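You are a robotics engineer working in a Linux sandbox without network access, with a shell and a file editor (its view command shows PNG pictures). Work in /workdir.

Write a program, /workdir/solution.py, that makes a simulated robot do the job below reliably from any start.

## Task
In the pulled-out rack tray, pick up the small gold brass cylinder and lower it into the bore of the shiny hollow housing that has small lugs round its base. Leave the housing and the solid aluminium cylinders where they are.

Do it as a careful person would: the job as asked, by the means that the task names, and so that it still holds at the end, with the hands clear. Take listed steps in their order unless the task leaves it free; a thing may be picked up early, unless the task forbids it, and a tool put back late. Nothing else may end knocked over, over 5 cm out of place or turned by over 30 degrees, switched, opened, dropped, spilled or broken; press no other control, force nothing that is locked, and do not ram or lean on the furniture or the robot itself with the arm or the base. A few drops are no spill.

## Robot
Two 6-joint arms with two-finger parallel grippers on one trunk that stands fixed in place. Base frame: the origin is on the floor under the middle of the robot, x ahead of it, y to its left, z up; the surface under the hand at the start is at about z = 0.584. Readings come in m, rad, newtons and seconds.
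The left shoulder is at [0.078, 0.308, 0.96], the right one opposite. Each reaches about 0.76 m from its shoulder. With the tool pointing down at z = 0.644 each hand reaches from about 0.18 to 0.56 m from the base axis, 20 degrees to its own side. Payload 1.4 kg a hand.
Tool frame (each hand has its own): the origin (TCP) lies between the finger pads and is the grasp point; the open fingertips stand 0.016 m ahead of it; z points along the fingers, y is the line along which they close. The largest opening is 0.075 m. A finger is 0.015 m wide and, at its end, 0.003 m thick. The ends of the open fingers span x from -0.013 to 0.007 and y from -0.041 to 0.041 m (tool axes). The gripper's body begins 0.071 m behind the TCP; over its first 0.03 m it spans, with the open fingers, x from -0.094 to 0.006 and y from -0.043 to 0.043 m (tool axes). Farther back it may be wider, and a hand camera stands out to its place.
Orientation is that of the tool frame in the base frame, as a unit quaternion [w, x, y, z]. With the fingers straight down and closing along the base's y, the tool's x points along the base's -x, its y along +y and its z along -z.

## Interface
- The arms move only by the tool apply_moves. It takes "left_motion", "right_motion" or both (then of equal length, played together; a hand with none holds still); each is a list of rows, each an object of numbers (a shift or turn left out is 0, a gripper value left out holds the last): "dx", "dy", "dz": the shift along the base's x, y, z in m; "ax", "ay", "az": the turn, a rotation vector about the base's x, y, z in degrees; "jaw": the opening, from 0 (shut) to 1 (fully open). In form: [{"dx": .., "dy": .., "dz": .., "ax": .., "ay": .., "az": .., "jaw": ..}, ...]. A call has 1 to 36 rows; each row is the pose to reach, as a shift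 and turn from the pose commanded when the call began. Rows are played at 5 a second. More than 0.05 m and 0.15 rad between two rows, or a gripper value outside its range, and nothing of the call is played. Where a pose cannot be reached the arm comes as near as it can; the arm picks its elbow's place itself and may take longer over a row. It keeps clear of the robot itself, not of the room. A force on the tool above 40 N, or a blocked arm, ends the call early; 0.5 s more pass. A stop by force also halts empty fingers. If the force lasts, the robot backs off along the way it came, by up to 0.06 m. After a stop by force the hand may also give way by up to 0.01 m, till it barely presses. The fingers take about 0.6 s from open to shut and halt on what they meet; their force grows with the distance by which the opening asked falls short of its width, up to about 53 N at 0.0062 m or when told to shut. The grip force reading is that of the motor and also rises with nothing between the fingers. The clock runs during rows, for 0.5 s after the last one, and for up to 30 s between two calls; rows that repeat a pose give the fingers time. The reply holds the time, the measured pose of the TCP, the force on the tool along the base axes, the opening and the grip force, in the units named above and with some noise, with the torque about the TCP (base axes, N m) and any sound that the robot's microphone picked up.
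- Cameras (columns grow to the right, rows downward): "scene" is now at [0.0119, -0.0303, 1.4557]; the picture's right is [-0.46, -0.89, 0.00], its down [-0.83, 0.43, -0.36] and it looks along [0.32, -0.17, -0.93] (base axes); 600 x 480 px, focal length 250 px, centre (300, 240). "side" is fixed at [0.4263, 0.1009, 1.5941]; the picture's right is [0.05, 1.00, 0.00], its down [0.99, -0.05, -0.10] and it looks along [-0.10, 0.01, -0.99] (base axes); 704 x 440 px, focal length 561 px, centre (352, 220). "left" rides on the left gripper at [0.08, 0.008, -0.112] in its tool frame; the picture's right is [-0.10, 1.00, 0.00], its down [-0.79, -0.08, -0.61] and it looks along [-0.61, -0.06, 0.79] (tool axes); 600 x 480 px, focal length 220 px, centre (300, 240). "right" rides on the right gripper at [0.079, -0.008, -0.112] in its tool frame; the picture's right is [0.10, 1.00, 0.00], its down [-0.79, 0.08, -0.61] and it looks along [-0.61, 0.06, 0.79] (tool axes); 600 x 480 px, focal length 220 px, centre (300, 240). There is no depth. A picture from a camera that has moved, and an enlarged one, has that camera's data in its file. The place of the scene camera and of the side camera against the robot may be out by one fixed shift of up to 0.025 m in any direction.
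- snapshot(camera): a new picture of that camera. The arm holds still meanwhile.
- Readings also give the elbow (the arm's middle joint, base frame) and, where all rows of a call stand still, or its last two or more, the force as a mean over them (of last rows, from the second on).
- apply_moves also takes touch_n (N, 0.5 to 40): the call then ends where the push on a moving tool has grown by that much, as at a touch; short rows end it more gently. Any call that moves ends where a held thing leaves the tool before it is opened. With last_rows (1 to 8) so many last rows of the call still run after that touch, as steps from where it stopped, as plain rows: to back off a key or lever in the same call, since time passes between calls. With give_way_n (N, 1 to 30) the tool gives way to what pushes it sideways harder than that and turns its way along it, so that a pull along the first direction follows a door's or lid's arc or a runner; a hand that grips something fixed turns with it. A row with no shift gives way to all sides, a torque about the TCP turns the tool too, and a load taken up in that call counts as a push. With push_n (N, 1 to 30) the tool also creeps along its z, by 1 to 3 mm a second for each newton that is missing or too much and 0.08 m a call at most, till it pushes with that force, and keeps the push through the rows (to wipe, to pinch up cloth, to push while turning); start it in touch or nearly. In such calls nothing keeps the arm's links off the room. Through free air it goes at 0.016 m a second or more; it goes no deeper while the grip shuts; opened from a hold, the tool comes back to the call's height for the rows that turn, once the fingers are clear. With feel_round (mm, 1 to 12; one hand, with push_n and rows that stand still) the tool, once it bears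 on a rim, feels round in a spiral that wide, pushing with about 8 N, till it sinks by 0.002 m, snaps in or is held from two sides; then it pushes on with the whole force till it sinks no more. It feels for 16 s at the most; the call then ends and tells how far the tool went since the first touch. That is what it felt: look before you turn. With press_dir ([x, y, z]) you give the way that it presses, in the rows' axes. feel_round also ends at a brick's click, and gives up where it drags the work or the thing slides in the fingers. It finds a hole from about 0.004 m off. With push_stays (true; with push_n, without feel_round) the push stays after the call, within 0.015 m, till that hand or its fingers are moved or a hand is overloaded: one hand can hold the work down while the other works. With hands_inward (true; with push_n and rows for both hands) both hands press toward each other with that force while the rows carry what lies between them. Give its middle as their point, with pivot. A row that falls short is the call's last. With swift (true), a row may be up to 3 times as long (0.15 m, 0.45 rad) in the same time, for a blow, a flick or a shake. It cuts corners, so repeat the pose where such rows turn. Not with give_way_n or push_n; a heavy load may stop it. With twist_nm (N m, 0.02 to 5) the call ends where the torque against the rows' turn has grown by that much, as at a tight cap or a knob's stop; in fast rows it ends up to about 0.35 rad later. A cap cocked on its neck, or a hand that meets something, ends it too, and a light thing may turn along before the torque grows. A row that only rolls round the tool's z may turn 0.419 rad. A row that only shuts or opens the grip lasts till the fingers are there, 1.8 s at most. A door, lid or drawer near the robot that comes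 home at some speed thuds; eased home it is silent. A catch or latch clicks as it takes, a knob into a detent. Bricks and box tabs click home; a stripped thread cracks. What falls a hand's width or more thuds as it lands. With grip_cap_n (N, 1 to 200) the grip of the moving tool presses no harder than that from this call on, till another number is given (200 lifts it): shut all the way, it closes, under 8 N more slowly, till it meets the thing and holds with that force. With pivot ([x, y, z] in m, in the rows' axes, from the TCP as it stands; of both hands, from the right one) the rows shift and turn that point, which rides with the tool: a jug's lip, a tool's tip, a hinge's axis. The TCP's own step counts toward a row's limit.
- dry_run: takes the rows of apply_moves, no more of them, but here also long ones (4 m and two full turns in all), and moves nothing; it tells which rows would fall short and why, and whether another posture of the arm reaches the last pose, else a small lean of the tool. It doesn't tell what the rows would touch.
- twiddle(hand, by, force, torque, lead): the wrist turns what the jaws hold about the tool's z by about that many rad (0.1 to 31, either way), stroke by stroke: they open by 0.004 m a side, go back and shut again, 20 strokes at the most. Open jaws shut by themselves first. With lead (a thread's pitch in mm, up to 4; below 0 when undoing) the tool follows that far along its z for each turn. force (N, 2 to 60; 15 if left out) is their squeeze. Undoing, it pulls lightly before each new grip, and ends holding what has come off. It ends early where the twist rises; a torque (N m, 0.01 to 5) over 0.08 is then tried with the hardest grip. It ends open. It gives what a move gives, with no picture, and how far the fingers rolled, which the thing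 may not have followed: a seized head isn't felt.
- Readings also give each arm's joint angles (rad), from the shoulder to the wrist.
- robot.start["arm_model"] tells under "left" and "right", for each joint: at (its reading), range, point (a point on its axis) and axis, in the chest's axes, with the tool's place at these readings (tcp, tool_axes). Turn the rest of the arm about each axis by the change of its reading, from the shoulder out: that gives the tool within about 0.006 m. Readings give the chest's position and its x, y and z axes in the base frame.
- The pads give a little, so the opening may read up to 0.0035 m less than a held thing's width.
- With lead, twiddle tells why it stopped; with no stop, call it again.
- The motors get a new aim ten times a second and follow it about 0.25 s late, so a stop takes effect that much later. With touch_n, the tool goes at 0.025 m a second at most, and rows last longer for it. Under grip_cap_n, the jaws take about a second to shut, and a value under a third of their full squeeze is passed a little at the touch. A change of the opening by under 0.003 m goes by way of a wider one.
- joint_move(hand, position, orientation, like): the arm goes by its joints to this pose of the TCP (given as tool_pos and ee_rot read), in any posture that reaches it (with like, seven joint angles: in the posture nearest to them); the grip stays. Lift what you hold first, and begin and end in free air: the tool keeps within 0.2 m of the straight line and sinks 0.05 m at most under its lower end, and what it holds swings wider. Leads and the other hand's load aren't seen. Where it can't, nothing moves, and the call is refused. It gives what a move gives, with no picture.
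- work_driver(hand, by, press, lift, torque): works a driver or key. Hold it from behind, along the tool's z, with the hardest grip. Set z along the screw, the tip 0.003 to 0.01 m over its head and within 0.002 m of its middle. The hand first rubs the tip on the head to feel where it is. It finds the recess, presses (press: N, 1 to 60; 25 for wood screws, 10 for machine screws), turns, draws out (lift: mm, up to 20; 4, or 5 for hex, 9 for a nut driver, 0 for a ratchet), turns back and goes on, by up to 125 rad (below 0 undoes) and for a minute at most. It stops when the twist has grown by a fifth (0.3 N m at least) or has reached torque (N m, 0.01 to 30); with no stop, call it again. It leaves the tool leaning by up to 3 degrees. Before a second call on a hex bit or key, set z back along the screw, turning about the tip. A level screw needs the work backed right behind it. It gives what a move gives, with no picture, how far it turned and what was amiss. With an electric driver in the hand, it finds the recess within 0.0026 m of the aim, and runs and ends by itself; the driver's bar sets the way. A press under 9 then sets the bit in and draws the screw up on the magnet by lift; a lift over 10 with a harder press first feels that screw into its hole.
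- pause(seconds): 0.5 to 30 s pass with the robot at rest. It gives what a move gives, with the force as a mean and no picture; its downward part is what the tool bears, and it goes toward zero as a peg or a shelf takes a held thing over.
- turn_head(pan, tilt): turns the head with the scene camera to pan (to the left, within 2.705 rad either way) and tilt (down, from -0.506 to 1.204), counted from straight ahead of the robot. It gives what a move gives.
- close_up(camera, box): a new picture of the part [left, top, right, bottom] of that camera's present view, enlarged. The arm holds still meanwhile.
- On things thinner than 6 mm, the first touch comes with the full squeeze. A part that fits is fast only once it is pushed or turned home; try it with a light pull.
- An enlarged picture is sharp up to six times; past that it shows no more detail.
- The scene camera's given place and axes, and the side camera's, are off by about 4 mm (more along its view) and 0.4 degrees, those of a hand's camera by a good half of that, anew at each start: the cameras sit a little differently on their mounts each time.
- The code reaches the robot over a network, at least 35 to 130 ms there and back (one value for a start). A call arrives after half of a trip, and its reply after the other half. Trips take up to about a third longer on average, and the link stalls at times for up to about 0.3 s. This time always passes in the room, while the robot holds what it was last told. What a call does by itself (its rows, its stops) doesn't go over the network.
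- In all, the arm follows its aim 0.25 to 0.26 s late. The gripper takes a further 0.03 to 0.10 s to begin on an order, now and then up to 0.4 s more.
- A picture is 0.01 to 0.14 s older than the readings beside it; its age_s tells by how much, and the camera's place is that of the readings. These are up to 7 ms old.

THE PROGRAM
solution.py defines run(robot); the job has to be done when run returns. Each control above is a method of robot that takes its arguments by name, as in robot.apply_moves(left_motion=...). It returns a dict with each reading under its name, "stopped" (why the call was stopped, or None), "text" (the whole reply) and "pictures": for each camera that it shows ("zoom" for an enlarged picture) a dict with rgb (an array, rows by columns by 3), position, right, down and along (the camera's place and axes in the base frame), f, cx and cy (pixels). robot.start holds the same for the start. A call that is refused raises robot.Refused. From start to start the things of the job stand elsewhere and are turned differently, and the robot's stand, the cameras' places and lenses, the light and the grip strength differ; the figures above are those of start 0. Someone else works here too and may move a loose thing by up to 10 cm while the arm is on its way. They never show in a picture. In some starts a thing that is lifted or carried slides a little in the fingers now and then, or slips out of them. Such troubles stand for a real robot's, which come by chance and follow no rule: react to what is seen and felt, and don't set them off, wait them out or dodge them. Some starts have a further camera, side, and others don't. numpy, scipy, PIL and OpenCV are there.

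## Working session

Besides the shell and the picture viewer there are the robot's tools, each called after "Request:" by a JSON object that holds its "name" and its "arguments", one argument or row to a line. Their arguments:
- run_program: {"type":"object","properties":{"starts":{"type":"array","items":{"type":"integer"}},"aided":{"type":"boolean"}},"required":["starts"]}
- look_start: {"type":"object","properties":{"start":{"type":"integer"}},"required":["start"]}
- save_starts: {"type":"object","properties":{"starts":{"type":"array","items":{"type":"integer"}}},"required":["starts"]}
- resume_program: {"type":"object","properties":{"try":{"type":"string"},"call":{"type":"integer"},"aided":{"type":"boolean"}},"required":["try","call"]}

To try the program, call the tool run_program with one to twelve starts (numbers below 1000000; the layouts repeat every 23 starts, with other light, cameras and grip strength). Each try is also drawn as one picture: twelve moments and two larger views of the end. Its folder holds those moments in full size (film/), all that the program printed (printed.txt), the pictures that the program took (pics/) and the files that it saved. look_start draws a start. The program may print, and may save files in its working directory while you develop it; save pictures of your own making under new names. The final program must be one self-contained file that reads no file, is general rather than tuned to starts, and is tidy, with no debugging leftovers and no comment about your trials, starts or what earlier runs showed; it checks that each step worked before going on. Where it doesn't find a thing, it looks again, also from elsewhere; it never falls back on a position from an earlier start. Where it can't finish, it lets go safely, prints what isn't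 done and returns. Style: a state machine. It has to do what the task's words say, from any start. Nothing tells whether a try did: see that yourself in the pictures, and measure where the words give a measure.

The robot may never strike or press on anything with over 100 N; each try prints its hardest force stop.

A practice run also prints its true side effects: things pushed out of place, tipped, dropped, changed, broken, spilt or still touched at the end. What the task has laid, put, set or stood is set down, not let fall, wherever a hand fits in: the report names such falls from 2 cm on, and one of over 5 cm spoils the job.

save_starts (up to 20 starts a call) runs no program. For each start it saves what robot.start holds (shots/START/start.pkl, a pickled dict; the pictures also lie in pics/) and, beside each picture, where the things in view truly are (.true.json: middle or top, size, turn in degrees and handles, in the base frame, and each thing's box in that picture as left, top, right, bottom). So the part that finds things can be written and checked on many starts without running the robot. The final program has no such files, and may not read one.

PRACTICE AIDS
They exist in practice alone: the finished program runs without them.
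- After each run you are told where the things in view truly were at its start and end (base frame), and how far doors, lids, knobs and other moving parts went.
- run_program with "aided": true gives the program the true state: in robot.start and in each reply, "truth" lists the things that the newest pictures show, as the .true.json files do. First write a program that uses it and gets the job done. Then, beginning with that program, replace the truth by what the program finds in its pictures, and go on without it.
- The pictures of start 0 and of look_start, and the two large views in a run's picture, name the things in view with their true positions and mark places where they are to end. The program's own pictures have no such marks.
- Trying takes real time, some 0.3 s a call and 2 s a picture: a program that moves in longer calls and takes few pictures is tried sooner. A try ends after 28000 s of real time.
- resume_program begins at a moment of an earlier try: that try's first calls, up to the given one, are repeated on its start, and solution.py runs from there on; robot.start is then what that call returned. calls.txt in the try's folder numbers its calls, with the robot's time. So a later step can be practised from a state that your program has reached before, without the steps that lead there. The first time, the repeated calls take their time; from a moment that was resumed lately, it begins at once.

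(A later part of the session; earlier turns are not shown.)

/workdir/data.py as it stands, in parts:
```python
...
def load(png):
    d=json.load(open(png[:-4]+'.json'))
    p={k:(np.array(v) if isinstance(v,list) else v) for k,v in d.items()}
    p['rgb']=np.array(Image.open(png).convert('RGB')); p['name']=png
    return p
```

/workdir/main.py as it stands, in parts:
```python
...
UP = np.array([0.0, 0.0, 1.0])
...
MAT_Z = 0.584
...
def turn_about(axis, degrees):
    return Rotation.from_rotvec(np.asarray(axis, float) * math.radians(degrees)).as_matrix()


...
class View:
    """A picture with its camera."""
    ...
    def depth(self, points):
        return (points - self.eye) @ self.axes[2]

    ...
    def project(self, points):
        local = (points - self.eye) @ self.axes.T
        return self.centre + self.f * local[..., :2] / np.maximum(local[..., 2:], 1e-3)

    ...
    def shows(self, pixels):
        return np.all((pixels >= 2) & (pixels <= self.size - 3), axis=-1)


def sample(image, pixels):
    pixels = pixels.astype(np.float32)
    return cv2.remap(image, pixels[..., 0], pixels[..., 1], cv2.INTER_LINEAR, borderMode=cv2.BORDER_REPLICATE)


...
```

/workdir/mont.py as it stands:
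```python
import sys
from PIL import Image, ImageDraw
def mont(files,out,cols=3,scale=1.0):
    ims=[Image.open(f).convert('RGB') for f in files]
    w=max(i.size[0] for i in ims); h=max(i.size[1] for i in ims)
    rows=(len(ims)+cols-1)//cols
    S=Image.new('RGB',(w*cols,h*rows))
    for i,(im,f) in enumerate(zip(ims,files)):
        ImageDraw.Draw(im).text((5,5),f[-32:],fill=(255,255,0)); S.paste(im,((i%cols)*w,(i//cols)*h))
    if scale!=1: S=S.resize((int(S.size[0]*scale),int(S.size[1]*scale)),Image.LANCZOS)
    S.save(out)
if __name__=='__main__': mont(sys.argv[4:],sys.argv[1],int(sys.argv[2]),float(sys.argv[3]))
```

Request:
{"name": "run_program", "arguments": {
  "starts": [0],
  "aided": true
}}

```text
start 0: the program ran to its end; ended at 132 s after 1194 calls; force stops 0; side effects: none; picture: runs/037_start0/film.png
truly, at the start (base frame, m): 40 x 55 mm brass billet middle [0.553, -0.042, 0.611], turned 65.0 degrees; machined housing middle [0.376, -0.139, 0.612], turned 155.0 degrees; plywood offcut middle [0.409, -0.618, 0.977], turned 180.0 degrees; 89 x 160 mm aluminium billet middle [0.504, -0.59, 0.841], turned -160.0 degrees
truly, at the end (base frame, m): 40 x 55 mm brass billet middle [0.553, -0.042, 0.611], turned 65.0 degrees; machined housing middle [0.376, -0.139, 0.612], turned 155.0 degrees; upper middle rack drawer middle [0.7, -0.256, 0.576], slid to 0.527 (shut 0.0, open 0.527); 120 x 57 mm aluminium disc middle [0.733, -0.054, 0.612], turned -175.0 degrees
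truly, parts that move: upper middle rack drawer slides from 0 (shut) to 527 (open) mm: 527 at the start, 527 to 527 on the way, 527 at the end
housing: first lean@margin(mm)/heading
0.22 ['12@7/50', '-6@7/60', '-6@7/60', '-6@7/60', '-6@7/68', '-6@7/58']
0.24 ['12@7/50', '12@7/60', '12@7/60', '12@7/60', '12@7/65', '12@7/75']
0.28 ['12@7/50', '12@7/50', '12@7/50', '12@7/44', '12@7/39', '12@7/49']
0.5 ['12@7/-15', '12@7/-6', '12@7/2', '12@7/12', '12@7/22', '12@7/30']
billet: heading/lean/room
0.25 ['-83/20/18', '-65/12/60', '72/12/31', '56/12/87']
0.55 ['-62/20/8', '-8/12/17', '11/12/76', '30/27/51']
0.62 ['-34/34/13', '-7/20/21', '10/27/65', '27/41/85']
0.68 ['-33/41/23', '-6/41/29', '9/41/111', None]
```

```bash
cd /workdir; cp main.py solution.py; awk 'length>120' solution.py; grep -n -E "truth|open\(|pickle|import " solution.py; md5sum solution.py
```

```text
9:import math
10:from collections import Counter
11:from dataclasses import dataclass
12:from itertools import chain, product
14:import cv2
15:import numpy as np
16:from scipy.optimize import least_squares
17:from scipy.spatial.transform import Rotation
33e1898263af6c0086be834adff63c61  solution.py
```

Request:
{"name": "run_program", "arguments": {
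  "starts": [12,13,14,15,16,17,18,19,20,21,22]
}}

```text
start 12: the program ran to its end; ended at 64 s after 77 calls; force stops 0; side effects: none; picture: runs/038_start12/film.png
truly, at the start (base frame, m): 40 x 55 mm brass billet middle [0.424, -0.202, 0.611], turned 76.0 degrees; machined housing middle [0.284, -0.112, 0.612], turned -17.0 degrees; 89 x 160 mm aluminium billet middle [0.504, -0.64, 0.841], turned -160.0 degrees; plywood offcut middle [0.409, -0.668, 0.977], turned -180.0 degrees; 114 x 57 mm aluminium disc middle [0.678, -0.373, 0.612], turned -23.0 degrees; 120 x 57 mm aluminium disc middle [0.578, -0.104, 0.612], turned -175.0 degrees
truly, at the end (base frame, m): 40 x 55 mm brass billet middle [0.281, -0.115, 0.624], turned 101.0 degrees; machined housing middle [0.284, -0.112, 0.612], turned -17.0 degrees; 120 x 57 mm aluminium disc middle [0.578, -0.104, 0.612], turned -175.0 degrees
truly, parts that move: upper middle rack drawer slides from 0 (shut) to 527 (open) mm: 527 at the start, 527 to 527 on the way, 527 at the end
Done: the brass cylinder stands in the housing's bore.

start 13: the program ran to its end; ended at 53 s after 60 calls; force stops 0; side effects: none; picture: runs/038_start13/film.png
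truly, at the start (base frame, m): 40 x 55 mm brass billet middle [0.502, -0.076, 0.611], turned 16.0 degrees; machined housing middle [0.3, -0.104, 0.612], turned 3.0 degrees; plywood offcut middle [0.409, -0.618, 0.977], turned 180.0 degrees; 89 x 160 mm aluminium billet middle [0.504, -0.59, 0.841], turned -160.0 degrees
truly, at the end (base frame, m): 40 x 55 mm brass billet middle [0.3, -0.102, 0.624], turned 27.0 degrees; machined housing middle [0.3, -0.104, 0.612], turned 2.0 degrees; 120 x 57 mm aluminium disc middle [0.607, -0.054, 0.612], turned -175.0 degrees; plywood offcut middle [0.409, -0.618, 0.977], turned 180.0 degrees; 89 x 160 mm aluminium billet middle [0.504, -0.59, 0.841], turned -160.0 degrees
truly, parts that move: upper middle rack drawer slides from 0 (shut) to 527 (open) mm: 527 at the start, 527 to 527 on the way, 527 at the end
Done: the brass cylinder stands in the housing's bore.

start 14: the program ran to its end; ended at 32 s after 37 calls; force stops 0; side effects: none; picture: runs/038_start14/film.png
truly, at the start (base frame, m): 40 x 55 mm brass billet middle [0.383, 0.192, 0.611], turned -106.0 degrees; machined housing middle [0.264, 0.074, 0.612], turned 58.0 degrees; 120 x 57 mm aluminium disc middle [0.46, 0.383, 0.612], turned -130.0 degrees
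truly, at the end (base frame, m): 40 x 55 mm brass billet middle [0.383, 0.192, 0.611], turned -106.0 degrees; machined housing middle [0.264, 0.074, 0.612], turned 58.0 degrees; plywood offcut middle [0.726, -0.148, 0.977], turned -135.0 degrees; 89 x 160 mm aluminium billet middle [0.774, -0.061, 0.841], turned -115.0 degrees; 120 x 57 mm aluminium disc middle [0.46, 0.383, 0.612], turned -130.0 degrees
Not done: the brass cylinder was not seen seated in the housing's bore, because it was not found.

start 15: the program ran to its end; ended at 62 s after 89 calls; force stops 0; side effects: none; picture: runs/038_start15/film.png
truly, at the start (base frame, m): 40 x 55 mm brass billet middle [0.462, -0.262, 0.611], turned -132.0 degrees; machined housing middle [0.264, -0.159, 0.612], turned -56.0 degrees; plywood offcut middle [0.409, -0.668, 0.977], turned -180.0 degrees; 89 x 160 mm aluminium billet middle [0.504, -0.64, 0.841], turned -160.0 degrees
truly, at the end (base frame, m): 40 x 55 mm brass billet middle [0.266, -0.157, 0.623], turned -99.0 degrees; machined housing middle [0.264, -0.159, 0.612], turned -56.0 degrees; 120 x 57 mm aluminium disc middle [0.7, -0.217, 0.612], turned -175.0 degrees
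truly, parts that move: upper middle rack drawer slides from 0 (shut) to 527 (open) mm: 527 at the start, 527 to 527 on the way, 527 at the end; upper middle drawer runner slides from 0 (shut) to 266 (open) mm: 263.5 at the start, 263.5 to 263.5 on the way, 263.5 at the end
Done: the brass cylinder stands in the housing's bore.

start 16: the program ran to its end; ended at 53 s after 100 calls; force stops 0; side effects: none; picture: runs/038_start16/film.png
truly, at the start (base frame, m): 40 x 55 mm brass billet middle [0.594, -0.056, 0.611], turned 107.0 degrees; machined housing middle [0.397, -0.059, 0.612], turned 16.0 degrees; plywood offcut middle [0.409, -0.618, 0.977], turned 180.0 degrees
truly, at the end (base frame, m): 40 x 55 mm brass billet middle [0.397, -0.058, 0.624], turned 117.0 degrees; machined housing middle [0.397, -0.059, 0.612], turned 16.0 degrees; plywood offcut middle [0.409, -0.618, 0.977], turned 180.0 degrees; 120 x 57 mm aluminium disc middle [0.7, -0.103, 0.612], turned -175.0 degrees; 89 x 160 mm aluminium billet middle [0.504, -0.59, 0.841], turned -160.0 degrees
truly, parts that move: upper middle rack drawer slides from 0 (shut) to 527 (open) mm: 527 at the start, 527 to 527 on the way, 527 at the end
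Done: the brass cylinder stands in the housing's bore.

start 17: the program ran to its end; ended at 87 s after 99 calls; force stops 0; side effects: none; picture: runs/038_start17/film.png
truly, at the start (base frame, m): 40 x 55 mm brass billet middle [0.55, -0.251, 0.611], turned -66.0 degrees; machined housing middle [0.451, -0.143, 0.612], turned -105.0 degrees; 89 x 160 mm aluminium billet middle [0.504, -0.59, 0.841], turned -160.0 degrees; plywood offcut middle [0.409, -0.618, 0.977], turned 180.0 degrees; upper middle rack drawer middle [0.7, -0.256, 0.576], slid to 0.527 (shut 0.0, open 0.527)
truly, at the end (base frame, m): 40 x 55 mm brass billet middle [0.448, -0.144, 0.624], turned -55.0 degrees; machined housing middle [0.45, -0.143, 0.612], turned -105.0 degrees; 120 x 57 mm aluminium disc middle [0.7, -0.144, 0.612], turned -175.0 degrees; plywood offcut middle [0.409, -0.618, 0.977], turned 180.0 degrees
truly, parts that move: upper middle rack drawer slides from 0 (shut) to 527 (open) mm: 527 at the start, 527 to 527 on the way, 527 at the end; upper middle drawer runner slides from 0 (shut) to 266 (open) mm: 263.5 at the start, 263.5 to 263.5 on the way, 263.5 at the end
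Done: the brass cylinder stands in the housing's bore.

start 18: the program ran to its end; ended at 64 s after 85 calls; force stops 0; side effects: none; picture: runs/038_start18/film.png
truly, at the start (base frame, m): 40 x 55 mm brass billet middle [0.512, -0.231, 0.611], turned -118.0 degrees; machined housing middle [0.322, -0.145, 0.612], turned 24.0 degrees; plywood offcut middle [0.409, -0.668, 0.977], turned 180.0 degrees; 89 x 160 mm aluminium billet middle [0.504, -0.64, 0.841], turned -160.0 degrees
truly, at the end (base frame, m): 40 x 55 mm brass billet middle [0.32, -0.148, 0.623], turned -96.0 degrees; machined housing middle [0.322, -0.145, 0.612], turned 24.0 degrees; 120 x 57 mm aluminium disc middle [0.568, -0.104, 0.612], turned -175.0 degrees
truly, parts that move: upper middle rack drawer slides from 0 (shut) to 527 (open) mm: 527 at the start, 527 to 527 on the way, 527 at the end; upper middle drawer runner slides from 0 (shut) to 266 (open) mm: 263.5 at the start, 263.5 to 263.5 on the way, 263.5 at the end
Done: the brass cylinder stands in the housing's bore.

start 19: the program ran to its end; ended at 74 s after 89 calls; force stops 0; side effects: none; picture: runs/038_start19/film.png
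truly, at the start (base frame, m): 40 x 55 mm brass billet middle [0.508, -0.132, 0.611], turned 52.0 degrees; machined housing middle [0.41, -0.272, 0.612], turned 56.0 degrees; plywood offcut middle [0.409, -0.668, 0.977], turned -180.0 degrees; 89 x 160 mm aluminium billet middle [0.504, -0.64, 0.841], turned -160.0 degrees
truly, at the end (base frame, m): 40 x 55 mm brass billet middle [0.41, -0.272, 0.624], turned 31.0 degrees; machined housing middle [0.41, -0.272, 0.612], turned 56.0 degrees; 120 x 57 mm aluminium disc middle [0.7, -0.138, 0.612], turned -175.0 degrees
truly, parts that move: upper middle rack drawer slides from 0 (shut) to 527 (open) mm: 527 at the start, 527 to 527 on the way, 527 at the end
Done: the brass cylinder stands in the housing's bore.

start 20: the program ran to its end; ended at 51 s after 70 calls; force stops 0; side effects: none; picture: runs/038_start20/film.png
truly, at the start (base frame, m): 40 x 55 mm brass billet middle [0.48, -0.164, 0.611], turned -12.0 degrees; machined housing middle [0.292, -0.152, 0.612], turned 75.0 degrees; plywood offcut middle [0.459, -0.618, 0.977], turned -180.0 degrees; 89 x 160 mm aluminium billet middle [0.554, -0.59, 0.841], turned -160.0 degrees
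truly, at the end (base frame, m): 40 x 55 mm brass billet middle [0.292, -0.153, 0.624], turned 20.0 degrees; machined housing middle [0.292, -0.152, 0.612], turned 75.0 degrees; 120 x 57 mm aluminium disc middle [0.646, -0.054, 0.612], turned -175.0 degrees
truly, parts that move: upper middle rack drawer slides from 0 (shut) to 527 (open) mm: 527 at the start, 527 to 527 on the way, 527 at the end
Done: the brass cylinder stands in the housing's bore.

start 21: the program ran to its end; ended at 61 s after 117 calls; force stops 0; side effects: none; picture: runs/038_start21/film.png
truly, at the start (base frame, m): 40 x 55 mm brass billet middle [0.626, -0.034, 0.611], turned 176.0 degrees; machined housing middle [0.316, -0.129, 0.612], turned 144.0 degrees; 89 x 160 mm aluminium billet middle [0.504, -0.59, 0.841], turned -160.0 degrees; plywood offcut middle [0.409, -0.618, 0.977], turned 180.0 degrees; 120 x 57 mm aluminium disc middle [0.7, -0.146, 0.612], turned -175.0 degrees; upper middle rack drawer middle [0.7, -0.256, 0.576], slid to 0.527 (shut 0.0, open 0.527)
truly, at the end (base frame, m): 40 x 55 mm brass billet middle [0.32, -0.127, 0.623], turned -156.0 degrees; machined housing middle [0.316, -0.129, 0.612], turned 144.0 degrees; 120 x 57 mm aluminium disc middle [0.7, -0.146, 0.612], turned -175.0 degrees; plywood offcut middle [0.409, -0.618, 0.977], turned 180.0 degrees; 89 x 160 mm aluminium billet middle [0.504, -0.59, 0.841], turned -160.0 degrees
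truly, parts that move: upper middle rack drawer slides from 0 (shut) to 527 (open) mm: 527 at the start, 527 to 527 on the way, 527 at the end
Done: the brass cylinder stands in the housing's bore.

start 22: the program ran to its end; ended at 57 s after 63 calls; force stops 0; side effects: none; picture: runs/038_start22/film.png
truly, at the start (base frame, m): 40 x 55 mm brass billet middle [0.533, -0.29, 0.611], turned -22.0 degrees; machined housing middle [0.339, -0.245, 0.612], turned 77.0 degrees; plywood offcut middle [0.409, -0.668, 0.977], turned -180.0 degrees; 89 x 160 mm aluminium billet middle [0.504, -0.64, 0.841], turned -160.0 degrees
truly, at the end (base frame, m): 40 x 55 mm brass billet middle [0.335, -0.245, 0.623], turned -11.0 degrees; machined housing middle [0.339, -0.245, 0.612], turned 77.0 degrees; 120 x 57 mm aluminium disc middle [0.7, -0.151, 0.612], turned -175.0 degrees
truly, parts that move: upper middle rack drawer slides from 0 (shut) to 527 (open) mm: 527 at the start, 527 to 527 on the way, 527 at the end; upper middle drawer runner slides from 0 (shut) to 266 (open) mm: 263.5 at the start, 263.5 to 263.5 on the way, 263.5 at the end
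Done: the brass cylinder stands in the housing's bore.
```

View /workdir/runs/038_start14/film.png

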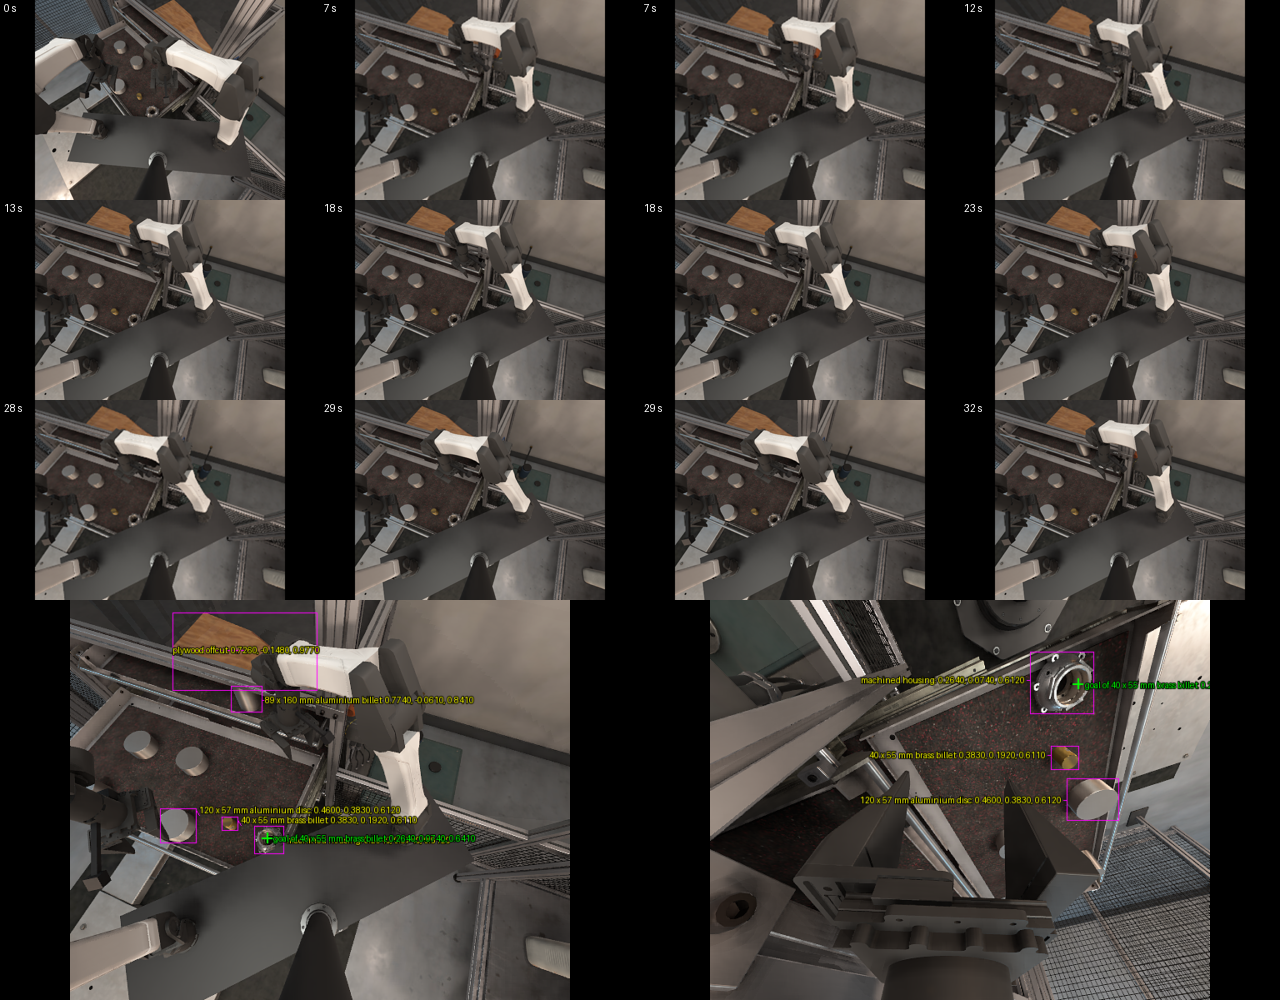

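Request:
{"name": "save_starts", "arguments": {
  "starts": [14,37,60,83,106,129]
}}

```text
shots/14: start.pkl, pics/000_scene.true.json, pics/000_right.true.json, pics/000_left.true.json, pics/000_side.true.json
shots/37: start.pkl, pics/000_scene.true.json, pics/000_right.true.json, pics/000_left.true.json, pics/000_side.true.json
shots/60: start.pkl, pics/000_scene.true.json, pics/000_right.true.json, pics/000_left.true.json, pics/000_side.true.json
shots/83: start.pkl, pics/000_scene.true.json, pics/000_right.true.json, pics/000_left.true.json, pics/000_side.true.json
shots/106: start.pkl, pics/000_scene.true.json, pics/000_right.true.json, pics/000_left.true.json, pics/000_side.true.json
shots/129: start.pkl, pics/000_scene.true.json, pics/000_right.true.json, pics/000_left.true.json, pics/000_side.true.json
```

```bash
cd /workdir; python3 mont.py v/m.png 2 1 shots/14/pics/000_scene.png shots/14/pics/000_side.png shots/14/pics/000_right.png shots/14/pics/000_left.png; python3 - <<'E'
import pickle,glob,json,numpy as np
for n in sorted(int(p.split('/')[1]) for p in glob.glob('shots/*/start.pkl')):
    s=pickle.load(open(f'shots/{n}/start.pkl','rb'))
    hp=[k for k in s if 'head' in k]
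    print(n,n%23,s['left_tool_pos'],s['right_tool_pos'],s[hp[0]],list(s['pictures']), np.round(s['pictures']['side']['position'],2) if 'side' in s['pictures'] else '')
s=pickle.load(open('shots/14/start.pkl','rb'))
print(s['text'][:2500])
for c in ('scene','side','left','right'):
    try: print(c, json.load(open(f'shots/14/pics/000_{c}.true.json')))
    except Exception as e: print(e)
E
```

```text
0 0 [0.3728, 0.4533, 0.9417] [0.3365, -0.2573, 0.9075] [-0.482, 1.201] ['scene', 'right', 'left', 'side'] [0.43 0.1  1.59]
1 1 [0.2707, -0.0214, 0.9442] [0.314, -0.3114, 0.9267] [-0.438, 1.201] ['scene', 'right', 'left', 'side'] [ 0.22 -0.07  1.51]
2 2 [0.3242, 0.0828, 0.9351] [0.3154, -0.2367, 0.8596] [-0.141, 1.201] ['scene', 'right', 'left', 'side'] [ 0.04 -0.1   1.44]
3 3 [0.3286, 0.0608, 0.9348] [0.3342, -0.2109, 0.9262] [-0.305, 1.171] ['scene', 'right', 'left', 'side'] [ 0.09 -0.15  1.48]
4 4 [0.2704, -0.0305, 0.8697] [0.2756, -0.3562, 0.8751] [0.038, 1.019] ['scene', 'right', 'left', 'side'] [ 0.42 -0.24  1.52]
5 5 [0.2732, 0.0031, 0.9438] [0.2457, -0.3362, 0.8859] [-0.764, 1.201] ['scene', 'right', 'left', 'side'] [ 0.15 -0.24  1.47]
6 6 [0.3184, 0.0994, 0.9357] [0.3369, -0.2034, 0.9585] [-0.052, 0.983] ['scene', 'right', 'left', 'side'] [ 0.27 -0.17  1.44]
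7 7 [0.3208, 0.0944, 0.9114] [0.3495, -0.2588, 0.8856] [-0.452, 1.047] ['scene', 'right', 'left', 'side'] [ 0.28 -0.12  1.46]
8 8 [0.2737, 0.002, 0.9327] [0.328, -0.2941, 0.883] [-0.047, 1.201] ['scene', 'right', 'left', 'side'] [ 0.12 -0.12  1.48]
9 9 [0.2706, 0.0293, 0.9542] [0.3773, -0.2344, 0.9467] [0.017, 1.201] ['scene', 'right', 'left', 'side'] [ 0.13 -0.1   1.42]
10 10 [0.2722, -0.0025, 0.9529] [0.3799, -0.3004, 0.9326] [0.141, 1.201] ['scene', 'right', 'left', 'side'] [ 0.68 -0.14  1.79]
11 11 [0.272, -0.0351, 0.8677] [0.289, -0.3756, 0.9329] [-0.051, 0.927] ['scene', 'right', 'left', 'side'] [ 0.22 -0.14  1.44]
14 14 [0.2712, 0.2881, 0.9533] [0.2734, -0.0019, 0.95] [0.073, 1.201] ['scene', 'right', 'left', 'side'] [ 0.14 -0.06  1.46]
37 14 [0.2732, 0.2833, 0.9499] [0.2735, 0.0086, 0.8766] [0.145, 1.157] ['scene', 'right', 'left', 'side'] [ 0.22 -0.02  1.47]
60 14 [0.3646, 0.3395, 0.8579] [0.2735, -0.0117, 0.903] [0.349, 1.086] ['scene', 'right', 'left', 'side'] [0.22 0.06 1.5 ]
83 14 [0.3838, 0.3426, 0.9333] [0.2718, -0.0133, 0.8936] [0.098, 1.201] ['scene', 'right', 'left', 'side'] [0.19 0.13 1.51]
106 14 [0.2897, 0.3209, 0.92] [0.2719, -0.0047, 0.9571] [0.452, 1.201] ['scene', 'right', 'left', 'side'] [ 0.08 -0.09  1.44]
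129 14 [0.3561, 0.3957, 0.9222] [0.331, -0.0351, 0.8857] [0.339, 1.143] ['scene', 'right', 'left', 'side'] [ 0.28 -0.02  1.53]
t: 0.0
left_tool_pos: [0.2712, 0.2881, 0.9533]
left_ee_rot: [0.001, 0.0, 1.0, 0.004]
left_force: [-0.7, -0.4, -0.5]
left_moment: [0.02, 0.03, -0.01]
left_grip_width: 0.0747
left_grip_force: 0.0
left_joint angles: [0.052, -0.058, 0.0, 1.988, 1.211, 1.578, 0.052]
left_elbow: [0.064, 0.2996, 1.2223]
right_tool_pos: [0.2734, -0.0019, 0.95]
right_ee_rot: [0.004, -0.002, 1.0, -0.001]
right_force: [-0.4, -0.4, -0.1]
right_moment: [0.01, -0.06, 0.0]
right_grip_width: 0.0748
right_grip_force: 0.0
right_joint angles: [0.86, 0.476, 0.0, 1.349, 1.312, 1.578, 0.857]
right_elbow: [0.1517, -0.1919, 1.1954]
chest position: [-0.0, 0.0003, 0.96]
chest axes: [[1.0, 0.0, 0.0], [0.0, 1.0, 0.0], [0.0, 0.0, 1.0]]
head pan, tilt: [0.073, 1.201]
scene {'time_s': 0.0, 'things': [{'name': '40 x 55 mm brass billet', 'centre': [0.383, 0.192, 0.611], 'size': [0.04, 0.04, 0.055], 'yaw': -106.0, 'tilt': 0, 'foot_top_z': [0.584, 0.639], 'box': [243, 223, 258, 240]}, {'name': 'machined housing', 'centre': [0.264, 0.074, 0.612], 'size': [0.117, 0.103, 0.056], 'yaw': 58.0, 'tilt': 0, 'foot_top_z': [0.584, 0.64], 'box': [265, 252, 298, 282]}, {'name': '120 x 57 mm aluminium disc', 'centre': [0.46, 0.383, 0.612], 'size': [0.12, 0.12, 0.057], 'yaw': -130.0, 'tilt': 0, 'foot_top_z': [0.584, 0.641], 'box': [180, 189, 220, 227]}]}
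side {'time_s': 0.0, 'things': [{'name': '40 x 55 mm brass billet', 'centre': [0.383, 0.192, 0.611], 'size': [0.04, 0.04, 0.055], 'yaw': -106.0, 'tilt': 0, 'foot_top_z': [0.584, 0.639], 'box': [408, 172, 436, 206]}, {'name': 'machined housing', 'centre': [0.264, 0.074, 0.612], 'size': [0.117, 0.103, 0.056], 'yaw': 58.0, 'tilt': 0, 'foot_top_z': [0.584, 0.64], 'box': [348, 248, 418, 315]}, {'name': '120 x 57 mm aluminium disc', 'centre': [0.46, 0.383, 0.612], 'size': [0.12, 0.12, 0.057], 'yaw': -130.0, 'tilt': 0, 'foot_top_z': [0.584, 0.641], 'box': [381, 40, 453, 117]}]}
left {'time_s': 0.0, 'things': [{'name': '40 x 55 mm brass billet', 'centre': [0.383, 0.192, 0.611], 'size': [0.04, 0.04, 0.055], 'yaw': -106.0, 'tilt': 0, 'foot_top_z': [0.584, 0.639], 'box': [251, 171, 273, 198]}, {'name': 'machined housing', 'centre': [0.264, 0.074, 0.612], 'size': [0.117, 0.103, 0.056], 'yaw': 58.0, 'tilt': 0, 'foot_top_z': [0.584, 0.64], 'box': [159, 92, 223, 160]}, {'name': '120 x 57 mm aluminium disc', 'centre': [0.46, 0.383, 0.612], 'size': [0.12, 0.12, 0.057], 'yaw': -130.0, 'tilt': 0, 'foot_top_z': [0.584, 0.641], 'box': [323, 178, 378, 235]}]}
right {'time_s': 0.0, 'things': [{'name': '40 x 55 mm brass billet', 'centre': [0.383, 0.192, 0.611], 'size': [0.04, 0.04, 0.055], 'yaw': -106.0, 'tilt': 0, 'foot_top_z': [0.584, 0.639], 'box': [370, 180, 396, 208]}, {'name': 'machined housing', 'centre': [0.264, 0.074, 0.612], 'size': [0.117, 0.103, 0.056], 'yaw': 58.0, 'tilt': 0, 'foot_top_z': [0.584, 0.64], 'box': [312, 85, 375, 156]}, {'name': '120 x 57 mm aluminium disc', 'centre': [0.46, 0.383, 0.612], 'size': [0.12, 0.12, 0.057], 'yaw': -130.0, 'tilt': 0, 'foot_top_z': [0.584, 0.641], 'box': [415, 205, 480, 258]}]}
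```

View /workdir/v/m.png

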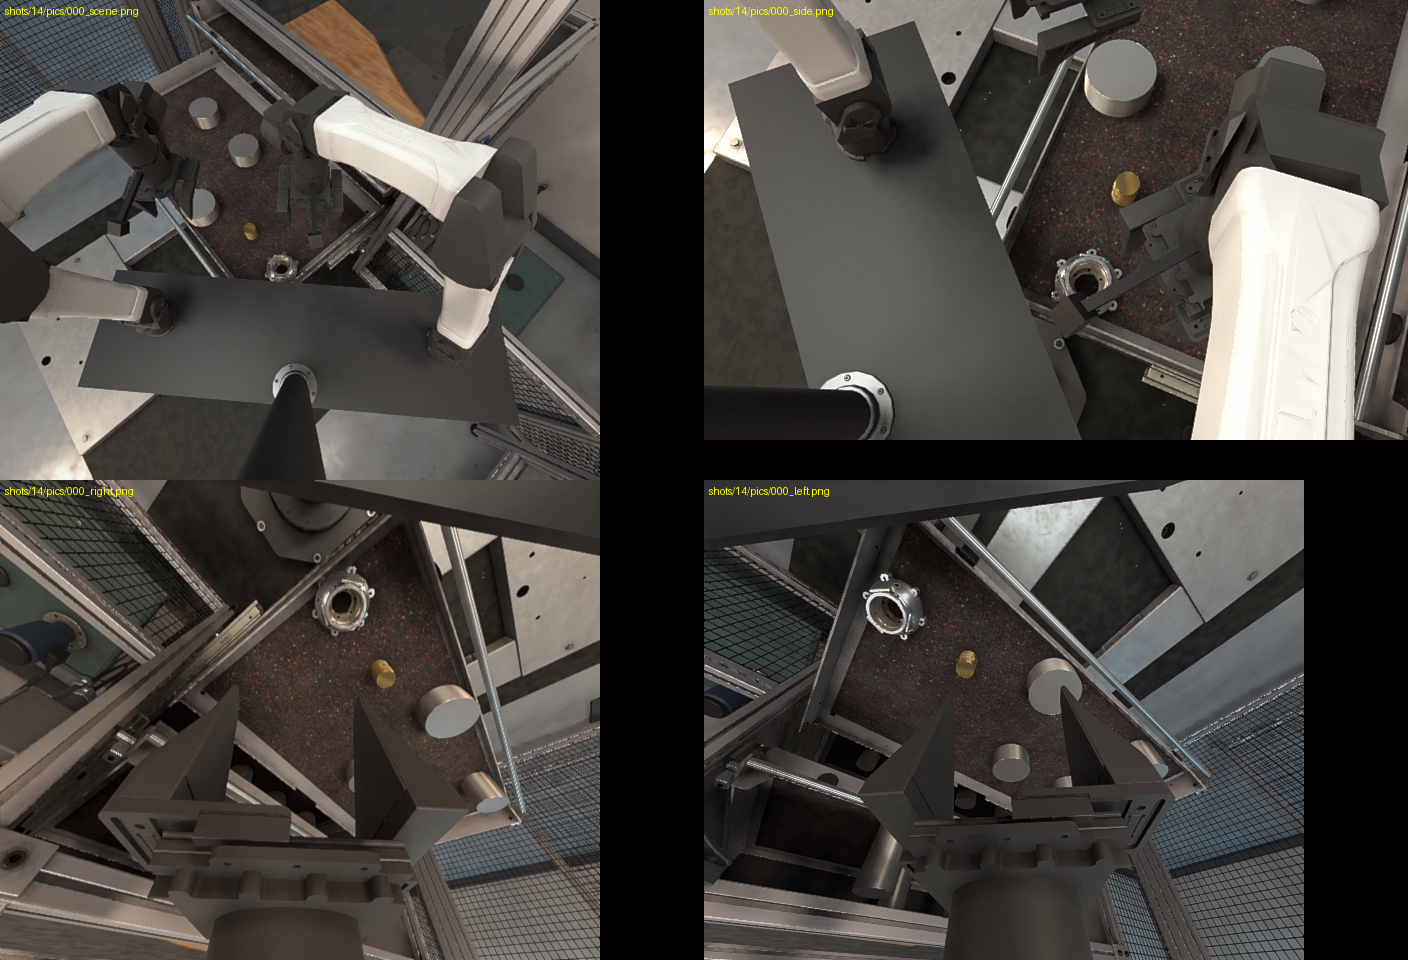

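```bash
cd /workdir; cat > t11.py <<'E'
import pickle,glob,json,numpy as np,cv2
import main as M
for p in glob.glob('shots/*/pics/*.true.json'):
    d=[t for t in json.load(open(p))['things'] if 'drawer' in t['name']]
    if d: print(p,d); break
CELL=0.004
xs=np.arange(-0.1,1.4,CELL); ys=np.arange(-0.8,1.0,CELL)
cells=np.stack(np.broadcast_arrays(xs[:,None],ys[None,:],M.MAT_Z),-1)
def fl(view):
    red, green, blue = cv2.split(np.log(view.rgb + 20))
    hue = red - np.maximum(green, blue) - np.maximum(green - blue, 0)
    flecks = np.minimum(np.abs(hue - cv2.GaussianBlur(hue, (0, 0), 2.5)), 0.035)
    px=view.project(cells); ok=view.shows(px)&(view.depth(cells)>0.05)
    return ok&(M.sample(cv2.GaussianBlur(flecks,(0,0),2.5),px)>0.012), ok, px
ims=[]
for n in [0,1,2,4,5,7,10,11,14,37,60,106]:
    s=pickle.load(open(f'shots/{n}/start.pkl','rb'))
    im=np.zeros(cells.shape,np.uint8)
    for k,c in enumerate(('left','right','scene')):
        f,ok,px=fl(M.View(c,s['pictures'][c])); im[...,k]=f*200+ok*40
    im=np.ascontiguousarray(im[::-1,::-1]); cv2.putText(im,str(n),(5,20),0,0.7,(255,255,255),2); ims.append(im)
cv2.imwrite('v/m.png',np.vstack([np.hstack(ims[i:i+4]) for i in (0,4,8)]))
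E
python3 t11.py
```

```text
shots/60/pics/000_side.true.json [{'name': 'upper middle rack drawer', 'centre': [0.676, 0.314, 0.576], 'handles': [[0.25, 0.315, 0.612]], 'moves': 'slides', 'axis': [-0.71, 0.71, 0.0], 'now': 0.527, 'shut_open': [0.0, 0.527], 'box': [298, 0, 704, 440]}]
```

View /workdir/v/m.png

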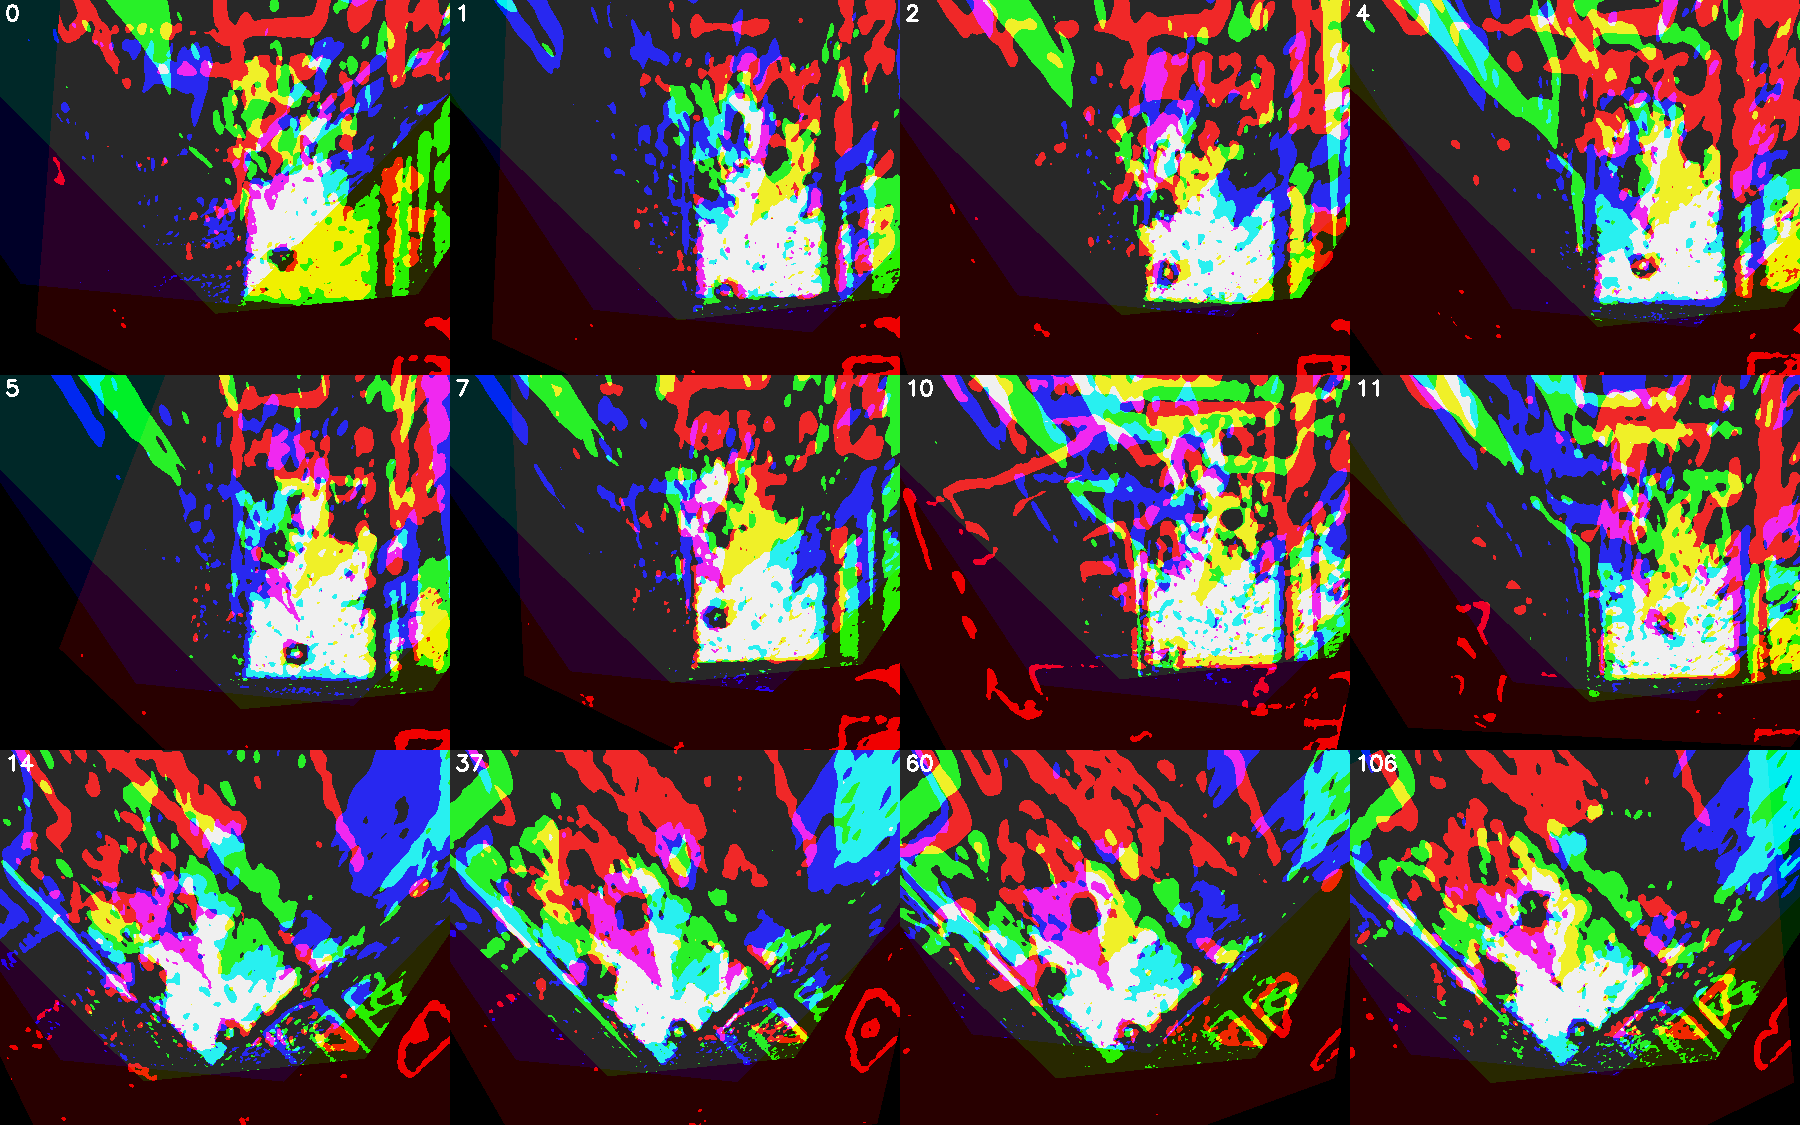

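Request:
{"name": "save_starts", "arguments": {
  "starts": [12,13,15,16,17,18,19,20,21,22,152,175,198,221,23,24,27,33,46,69]
}}

```text
shots/12: start.pkl, pics/000_scene.true.json, pics/000_right.true.json, pics/000_left.true.json, pics/000_side.true.json
shots/13: start.pkl, pics/000_scene.true.json, pics/000_right.true.json, pics/000_left.true.json, pics/000_side.true.json
shots/15: start.pkl, pics/000_scene.true.json, pics/000_right.true.json, pics/000_left.true.json, pics/000_side.true.json
shots/16: start.pkl, pics/000_scene.true.json, pics/000_right.true.json, pics/000_left.true.json, pics/000_side.true.json
shots/17: start.pkl, pics/000_scene.true.json, pics/000_right.true.json, pics/000_left.true.json, pics/000_side.true.json
shots/18: start.pkl, pics/000_scene.true.json, pics/000_right.true.json, pics/000_left.true.json, pics/000_side.true.json
shots/19: start.pkl, pics/000_scene.true.json, pics/000_right.true.json, pics/000_left.true.json, pics/000_side.true.json
shots/20: start.pkl, pics/000_scene.true.json, pics/000_right.true.json, pics/000_left.true.json, pics/000_side.true.json
shots/21: start.pkl, pics/000_scene.true.json, pics/000_right.true.json, pics/000_left.true.json, pics/000_side.true.json
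shots/22: start.pkl, pics/000_scene.true.json, pics/000_right.true.json, pics/000_left.true.json, pics/000_side.true.json
shots/152: start.pkl, pics/000_scene.true.json, pics/000_right.true.json, pics/000_left.true.json, pics/000_side.true.json
shots/175: start.pkl, pics/000_scene.true.json, pics/000_right.true.json, pics/000_left.true.json, pics/000_side.true.json
shots/198: start.pkl, pics/000_scene.true.json, pics/000_right.true.json, pics/000_left.true.json, pics/000_side.true.json
shots/221: start.pkl, pics/000_scene.true.json, pics/000_right.true.json, pics/000_left.true.json, pics/000_side.true.json
shots/23: start.pkl, pics/000_scene.true.json, pics/000_right.true.json, pics/000_left.true.json, pics/000_side.true.json
shots/24: start.pkl, pics/000_scene.true.json, pics/000_right.true.json, pics/000_left.true.json, pics/000_side.true.json
shots/27: start.pkl, pics/000_scene.true.json, pics/000_right.true.json, pics/000_left.true.json, pics/000_side.true.json
shots/33: start.pkl, pics/000_scene.true.json, pics/000_right.true.json, pics/000_left.true.json, pics/000_side.true.json
shots/46: start.pkl, pics/000_scene.true.json, pics/000_right.true.json, pics/000_left.true.json, pics/000_side.true.json
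shots/69: start.pkl, pics/000_scene.true.json, pics/000_right.true.json, pics/000_left.true.json, pics/000_side.true.json
```

```bash
cd /workdir; cat > t12.py <<'E'
import pickle,glob,json,numpy as np,cv2,time,math
import main as M
from main import *
MAT_HALF=np.array([0.51,0.25])
def flecked(view, points):
    red, green, blue = cv2.split(np.log(view.rgb + 20))
    hue = red - np.maximum(green, blue) - np.maximum(green - blue, 0)
    flecks = np.minimum(np.abs(hue - cv2.GaussianBlur(hue, (0, 0), 2.5)), 0.035)
    px=view.project(points); ok=view.shows(px)&(view.depth(points)>0.05)
    return ok&(sample(cv2.GaussianBlur(flecks,(0,0),2.5),px)>0.012), ok
def grid(middle, half, step, frame=np.eye(3)):
    ticks = np.arange(-round(half/step), round(half/step)+1)*step
    return middle + ticks[:, None, None] * frame[:, 0] + ticks[None, :, None] * frame[:, 1]
def find_tray(views):
    cells=grid(np.array([0.4,0,MAT_Z]),0.9,0.01)
    votes=np.zeros(cells.shape[:2])
    for v in views:
        f,ok=flecked(v,cells); votes+=f-0.4*ok
    votes*=np.clip((1.0-np.linalg.norm(cells[...,:2],axis=2))/0.4,0,1)
    offs=grid(np.zeros(3),0.62,0.01)
    fits=[]
    for yaw in range(-90,90,2):
        axes=turn_about(UP,yaw).T[:2]
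        out=np.max(np.abs(offs@axes.T)-MAT_HALF,axis=2)
        kernel=np.interp(out,[-0.06,-0.01,0.01,0.04,0.05],[0.5,1,-1,-1,0])
        score=cv2.filter2D(votes,-1,kernel,borderType=cv2.BORDER_CONSTANT)
        k=np.unravel_index(np.argmax(score),score.shape)
        fits.append((score[k]/len(views)*1e-4,yaw,cells[k]))
    fits.sort(key=lambda f:-f[0])
    other=next(f for f in fits if 30<(f[1]-fits[0][1])%180<150)
    return fits[0],other[0]
for n in sorted(int(p.split('/')[1]) for p in glob.glob('shots/*/start.pkl')):
    s=pickle.load(open(f'shots/{n}/start.pkl','rb'))
    vs=[View(c,s['pictures'][c]) for c in ('left','right','scene')]
    t=time.time(); (sc,yaw,mid),o=find_tray(vs); t=time.time()-t
    (s2,y2,m2),o2=find_tray(vs[2:])
    R=turn_about(UP,-45 if n%23==14 else 0)
    a=turn_about(UP,yaw)[:,0]; near=R@(mid-0.3*a); near2=R@(m2-0.3*turn_about(UP,y2)[:,0])
    print(n,n%23,'%.3f (%.3f)'%(sc,o),yaw,np.round(near[:2],2),'| scene only %.3f (%.3f)'%(s2,o2),y2,np.round(near2[:2],2),'%.1fs'%t)
E
python3 t12.py
```

```text
0 0 0.058 (0.053) 0 [ 0.4  -0.24] | scene only 0.072 (0.061) 6 [ 0.4  -0.22] 0.6s
1 1 0.072 (0.063) 0 [ 0.42 -0.24] | scene only 0.071 (0.060) 0 [ 0.42 -0.23] 0.5s
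2 2 0.061 (0.056) 0 [ 0.4  -0.24] | scene only 0.063 (0.051) 4 [ 0.4  -0.23] 0.5s
3 3 0.058 (0.051) 4 [ 0.44 -0.23] | scene only 0.067 (0.051) 0 [ 0.45 -0.25] 0.6s
4 4 0.071 (0.061) 0 [ 0.4  -0.24] | scene only 0.066 (0.055) 0 [ 0.41 -0.23] 0.6s
5 5 0.072 (0.064) 0 [ 0.39 -0.24] | scene only 0.074 (0.065) 0 [ 0.41 -0.25] 0.5s
6 6 0.075 (0.064) 4 [ 0.41 -0.25] | scene only 0.071 (0.062) 0 [ 0.44 -0.26] 0.5s
7 7 0.067 (0.058) 0 [ 0.46 -0.24] | scene only 0.072 (0.051) 0 [ 0.46 -0.22] 0.5s
8 8 0.061 (0.061) 2 [ 0.4  -0.24] | scene only 0.068 (0.058) 0 [ 0.44 -0.27] 0.6s
9 9 0.071 (0.071) 2 [ 0.42 -0.26] | scene only 0.083 (0.068) 0 [ 0.43 -0.27] 0.5s
10 10 0.061 (0.056) -88 [ 0.48 -0.13] | scene only 0.068 (0.064) -88 [ 0.47 -0.12] 0.5s
11 11 0.066 (0.058) -90 [ 0.44 -0.21] | scene only 0.068 (0.064) 0 [ 0.39 -0.31] 0.5s
12 12 0.051 (0.046) 0 [ 0.42 -0.3 ] | scene only 0.058 (0.047) -6 [ 0.46 -0.31] 0.5s
13 13 0.059 (0.058) 2 [ 0.41 -0.26] | scene only 0.074 (0.054) -90 [0.48 0.08] 0.5s
14 14 0.059 (0.045) 42 [ 0.41 -0.24] | scene only 0.046 (0.039) 52 [ 0.38 -0.22] 0.5s
15 15 0.057 (0.053) -88 [ 0.45 -0.16] | scene only 0.051 (0.046) -90 [ 0.48 -0.14] 0.6s
16 16 0.065 (0.062) 0 [ 0.41 -0.25] | scene only 0.079 (0.062) 0 [ 0.41 -0.25] 0.6s
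17 17 0.064 (0.054) 0 [ 0.38 -0.27] | scene only 0.077 (0.062) 0 [ 0.41 -0.28] 0.6s
18 18 0.065 (0.055) 0 [ 0.4  -0.32] | scene only 0.060 (0.053) 0 [ 0.41 -0.32] 0.6s
19 19 0.061 (0.057) -88 [ 0.45 -0.21] | scene only 0.077 (0.072) 0 [ 0.41 -0.31] 0.6s
20 20 0.056 (0.055) 4 [ 0.44 -0.24] | scene only 0.068 (0.059) 0 [ 0.46 -0.26] 0.5s
21 21 0.071 (0.060) 0 [ 0.41 -0.25] | scene only 0.086 (0.064) 0 [ 0.4  -0.25] 0.5s
22 22 0.062 (0.060) -2 [ 0.4  -0.31] | scene only 0.060 (0.058) 0 [ 0.43 -0.3 ] 0.5s
23 0 0.067 (0.059) -2 [ 0.41 -0.26] | scene only 0.085 (0.067) 0 [ 0.41 -0.26] 0.5s
24 1 0.059 (0.053) -86 [ 0.45 -0.12] | scene only 0.059 (0.053) -90 [0.45 0.03] 0.5s
27 4 0.077 (0.068) 4 [ 0.4  -0.23] | scene only 0.080 (0.070) 0 [ 0.41 -0.24] 0.6s
33 10 0.064 (0.057) 0 [ 0.45 -0.27] | scene only 0.074 (0.063) 0 [ 0.44 -0.27] 0.5s
37 14 0.059 (0.044) 44 [ 0.41 -0.25] | scene only 0.046 (0.037) 46 [ 0.41 -0.25] 0.5s
46 0 0.068 (0.065) -2 [ 0.4  -0.26] | scene only 0.080 (0.068) 0 [ 0.4  -0.25] 0.5s
60 14 0.060 (0.044) 44 [ 0.41 -0.25] | scene only 0.053 (0.049) 52 [ 0.4  -0.24] 0.5s
69 0 0.072 (0.066) 0 [ 0.41 -0.25] | scene only 0.092 (0.074) 0 [ 0.41 -0.25] 0.5s
83 14 0.064 (0.046) 44 [ 0.41 -0.26] | scene only 0.058 (0.049) 46 [ 0.41 -0.25] 0.5s
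106 14 0.060 (0.045) 44 [ 0.41 -0.25] | scene only 0.056 (0.047) 42 [ 0.43 -0.26] 0.6s
129 14 0.064 (0.054) 40 [ 0.41 -0.26] | scene only 0.066 (0.056) 42 [ 0.41 -0.27] 0.6s
152 14 0.060 (0.045) 42 [ 0.41 -0.25] | scene only 0.055 (0.040) 46 [ 0.43 -0.25] 0.6s
175 14 0.060 (0.046) 42 [ 0.41 -0.25] | scene only 0.044 (0.037) 32 [ 0.41 -0.28] 0.6s
198 14 0.060 (0.046) 44 [ 0.41 -0.25] | scene only 0.051 (0.048) 52 [ 0.4  -0.23] 0.6s
221 14 0.057 (0.039) 42 [ 0.41 -0.25] | scene only 0.044 (0.030) 44 [ 0.42 -0.25] 0.6s
```

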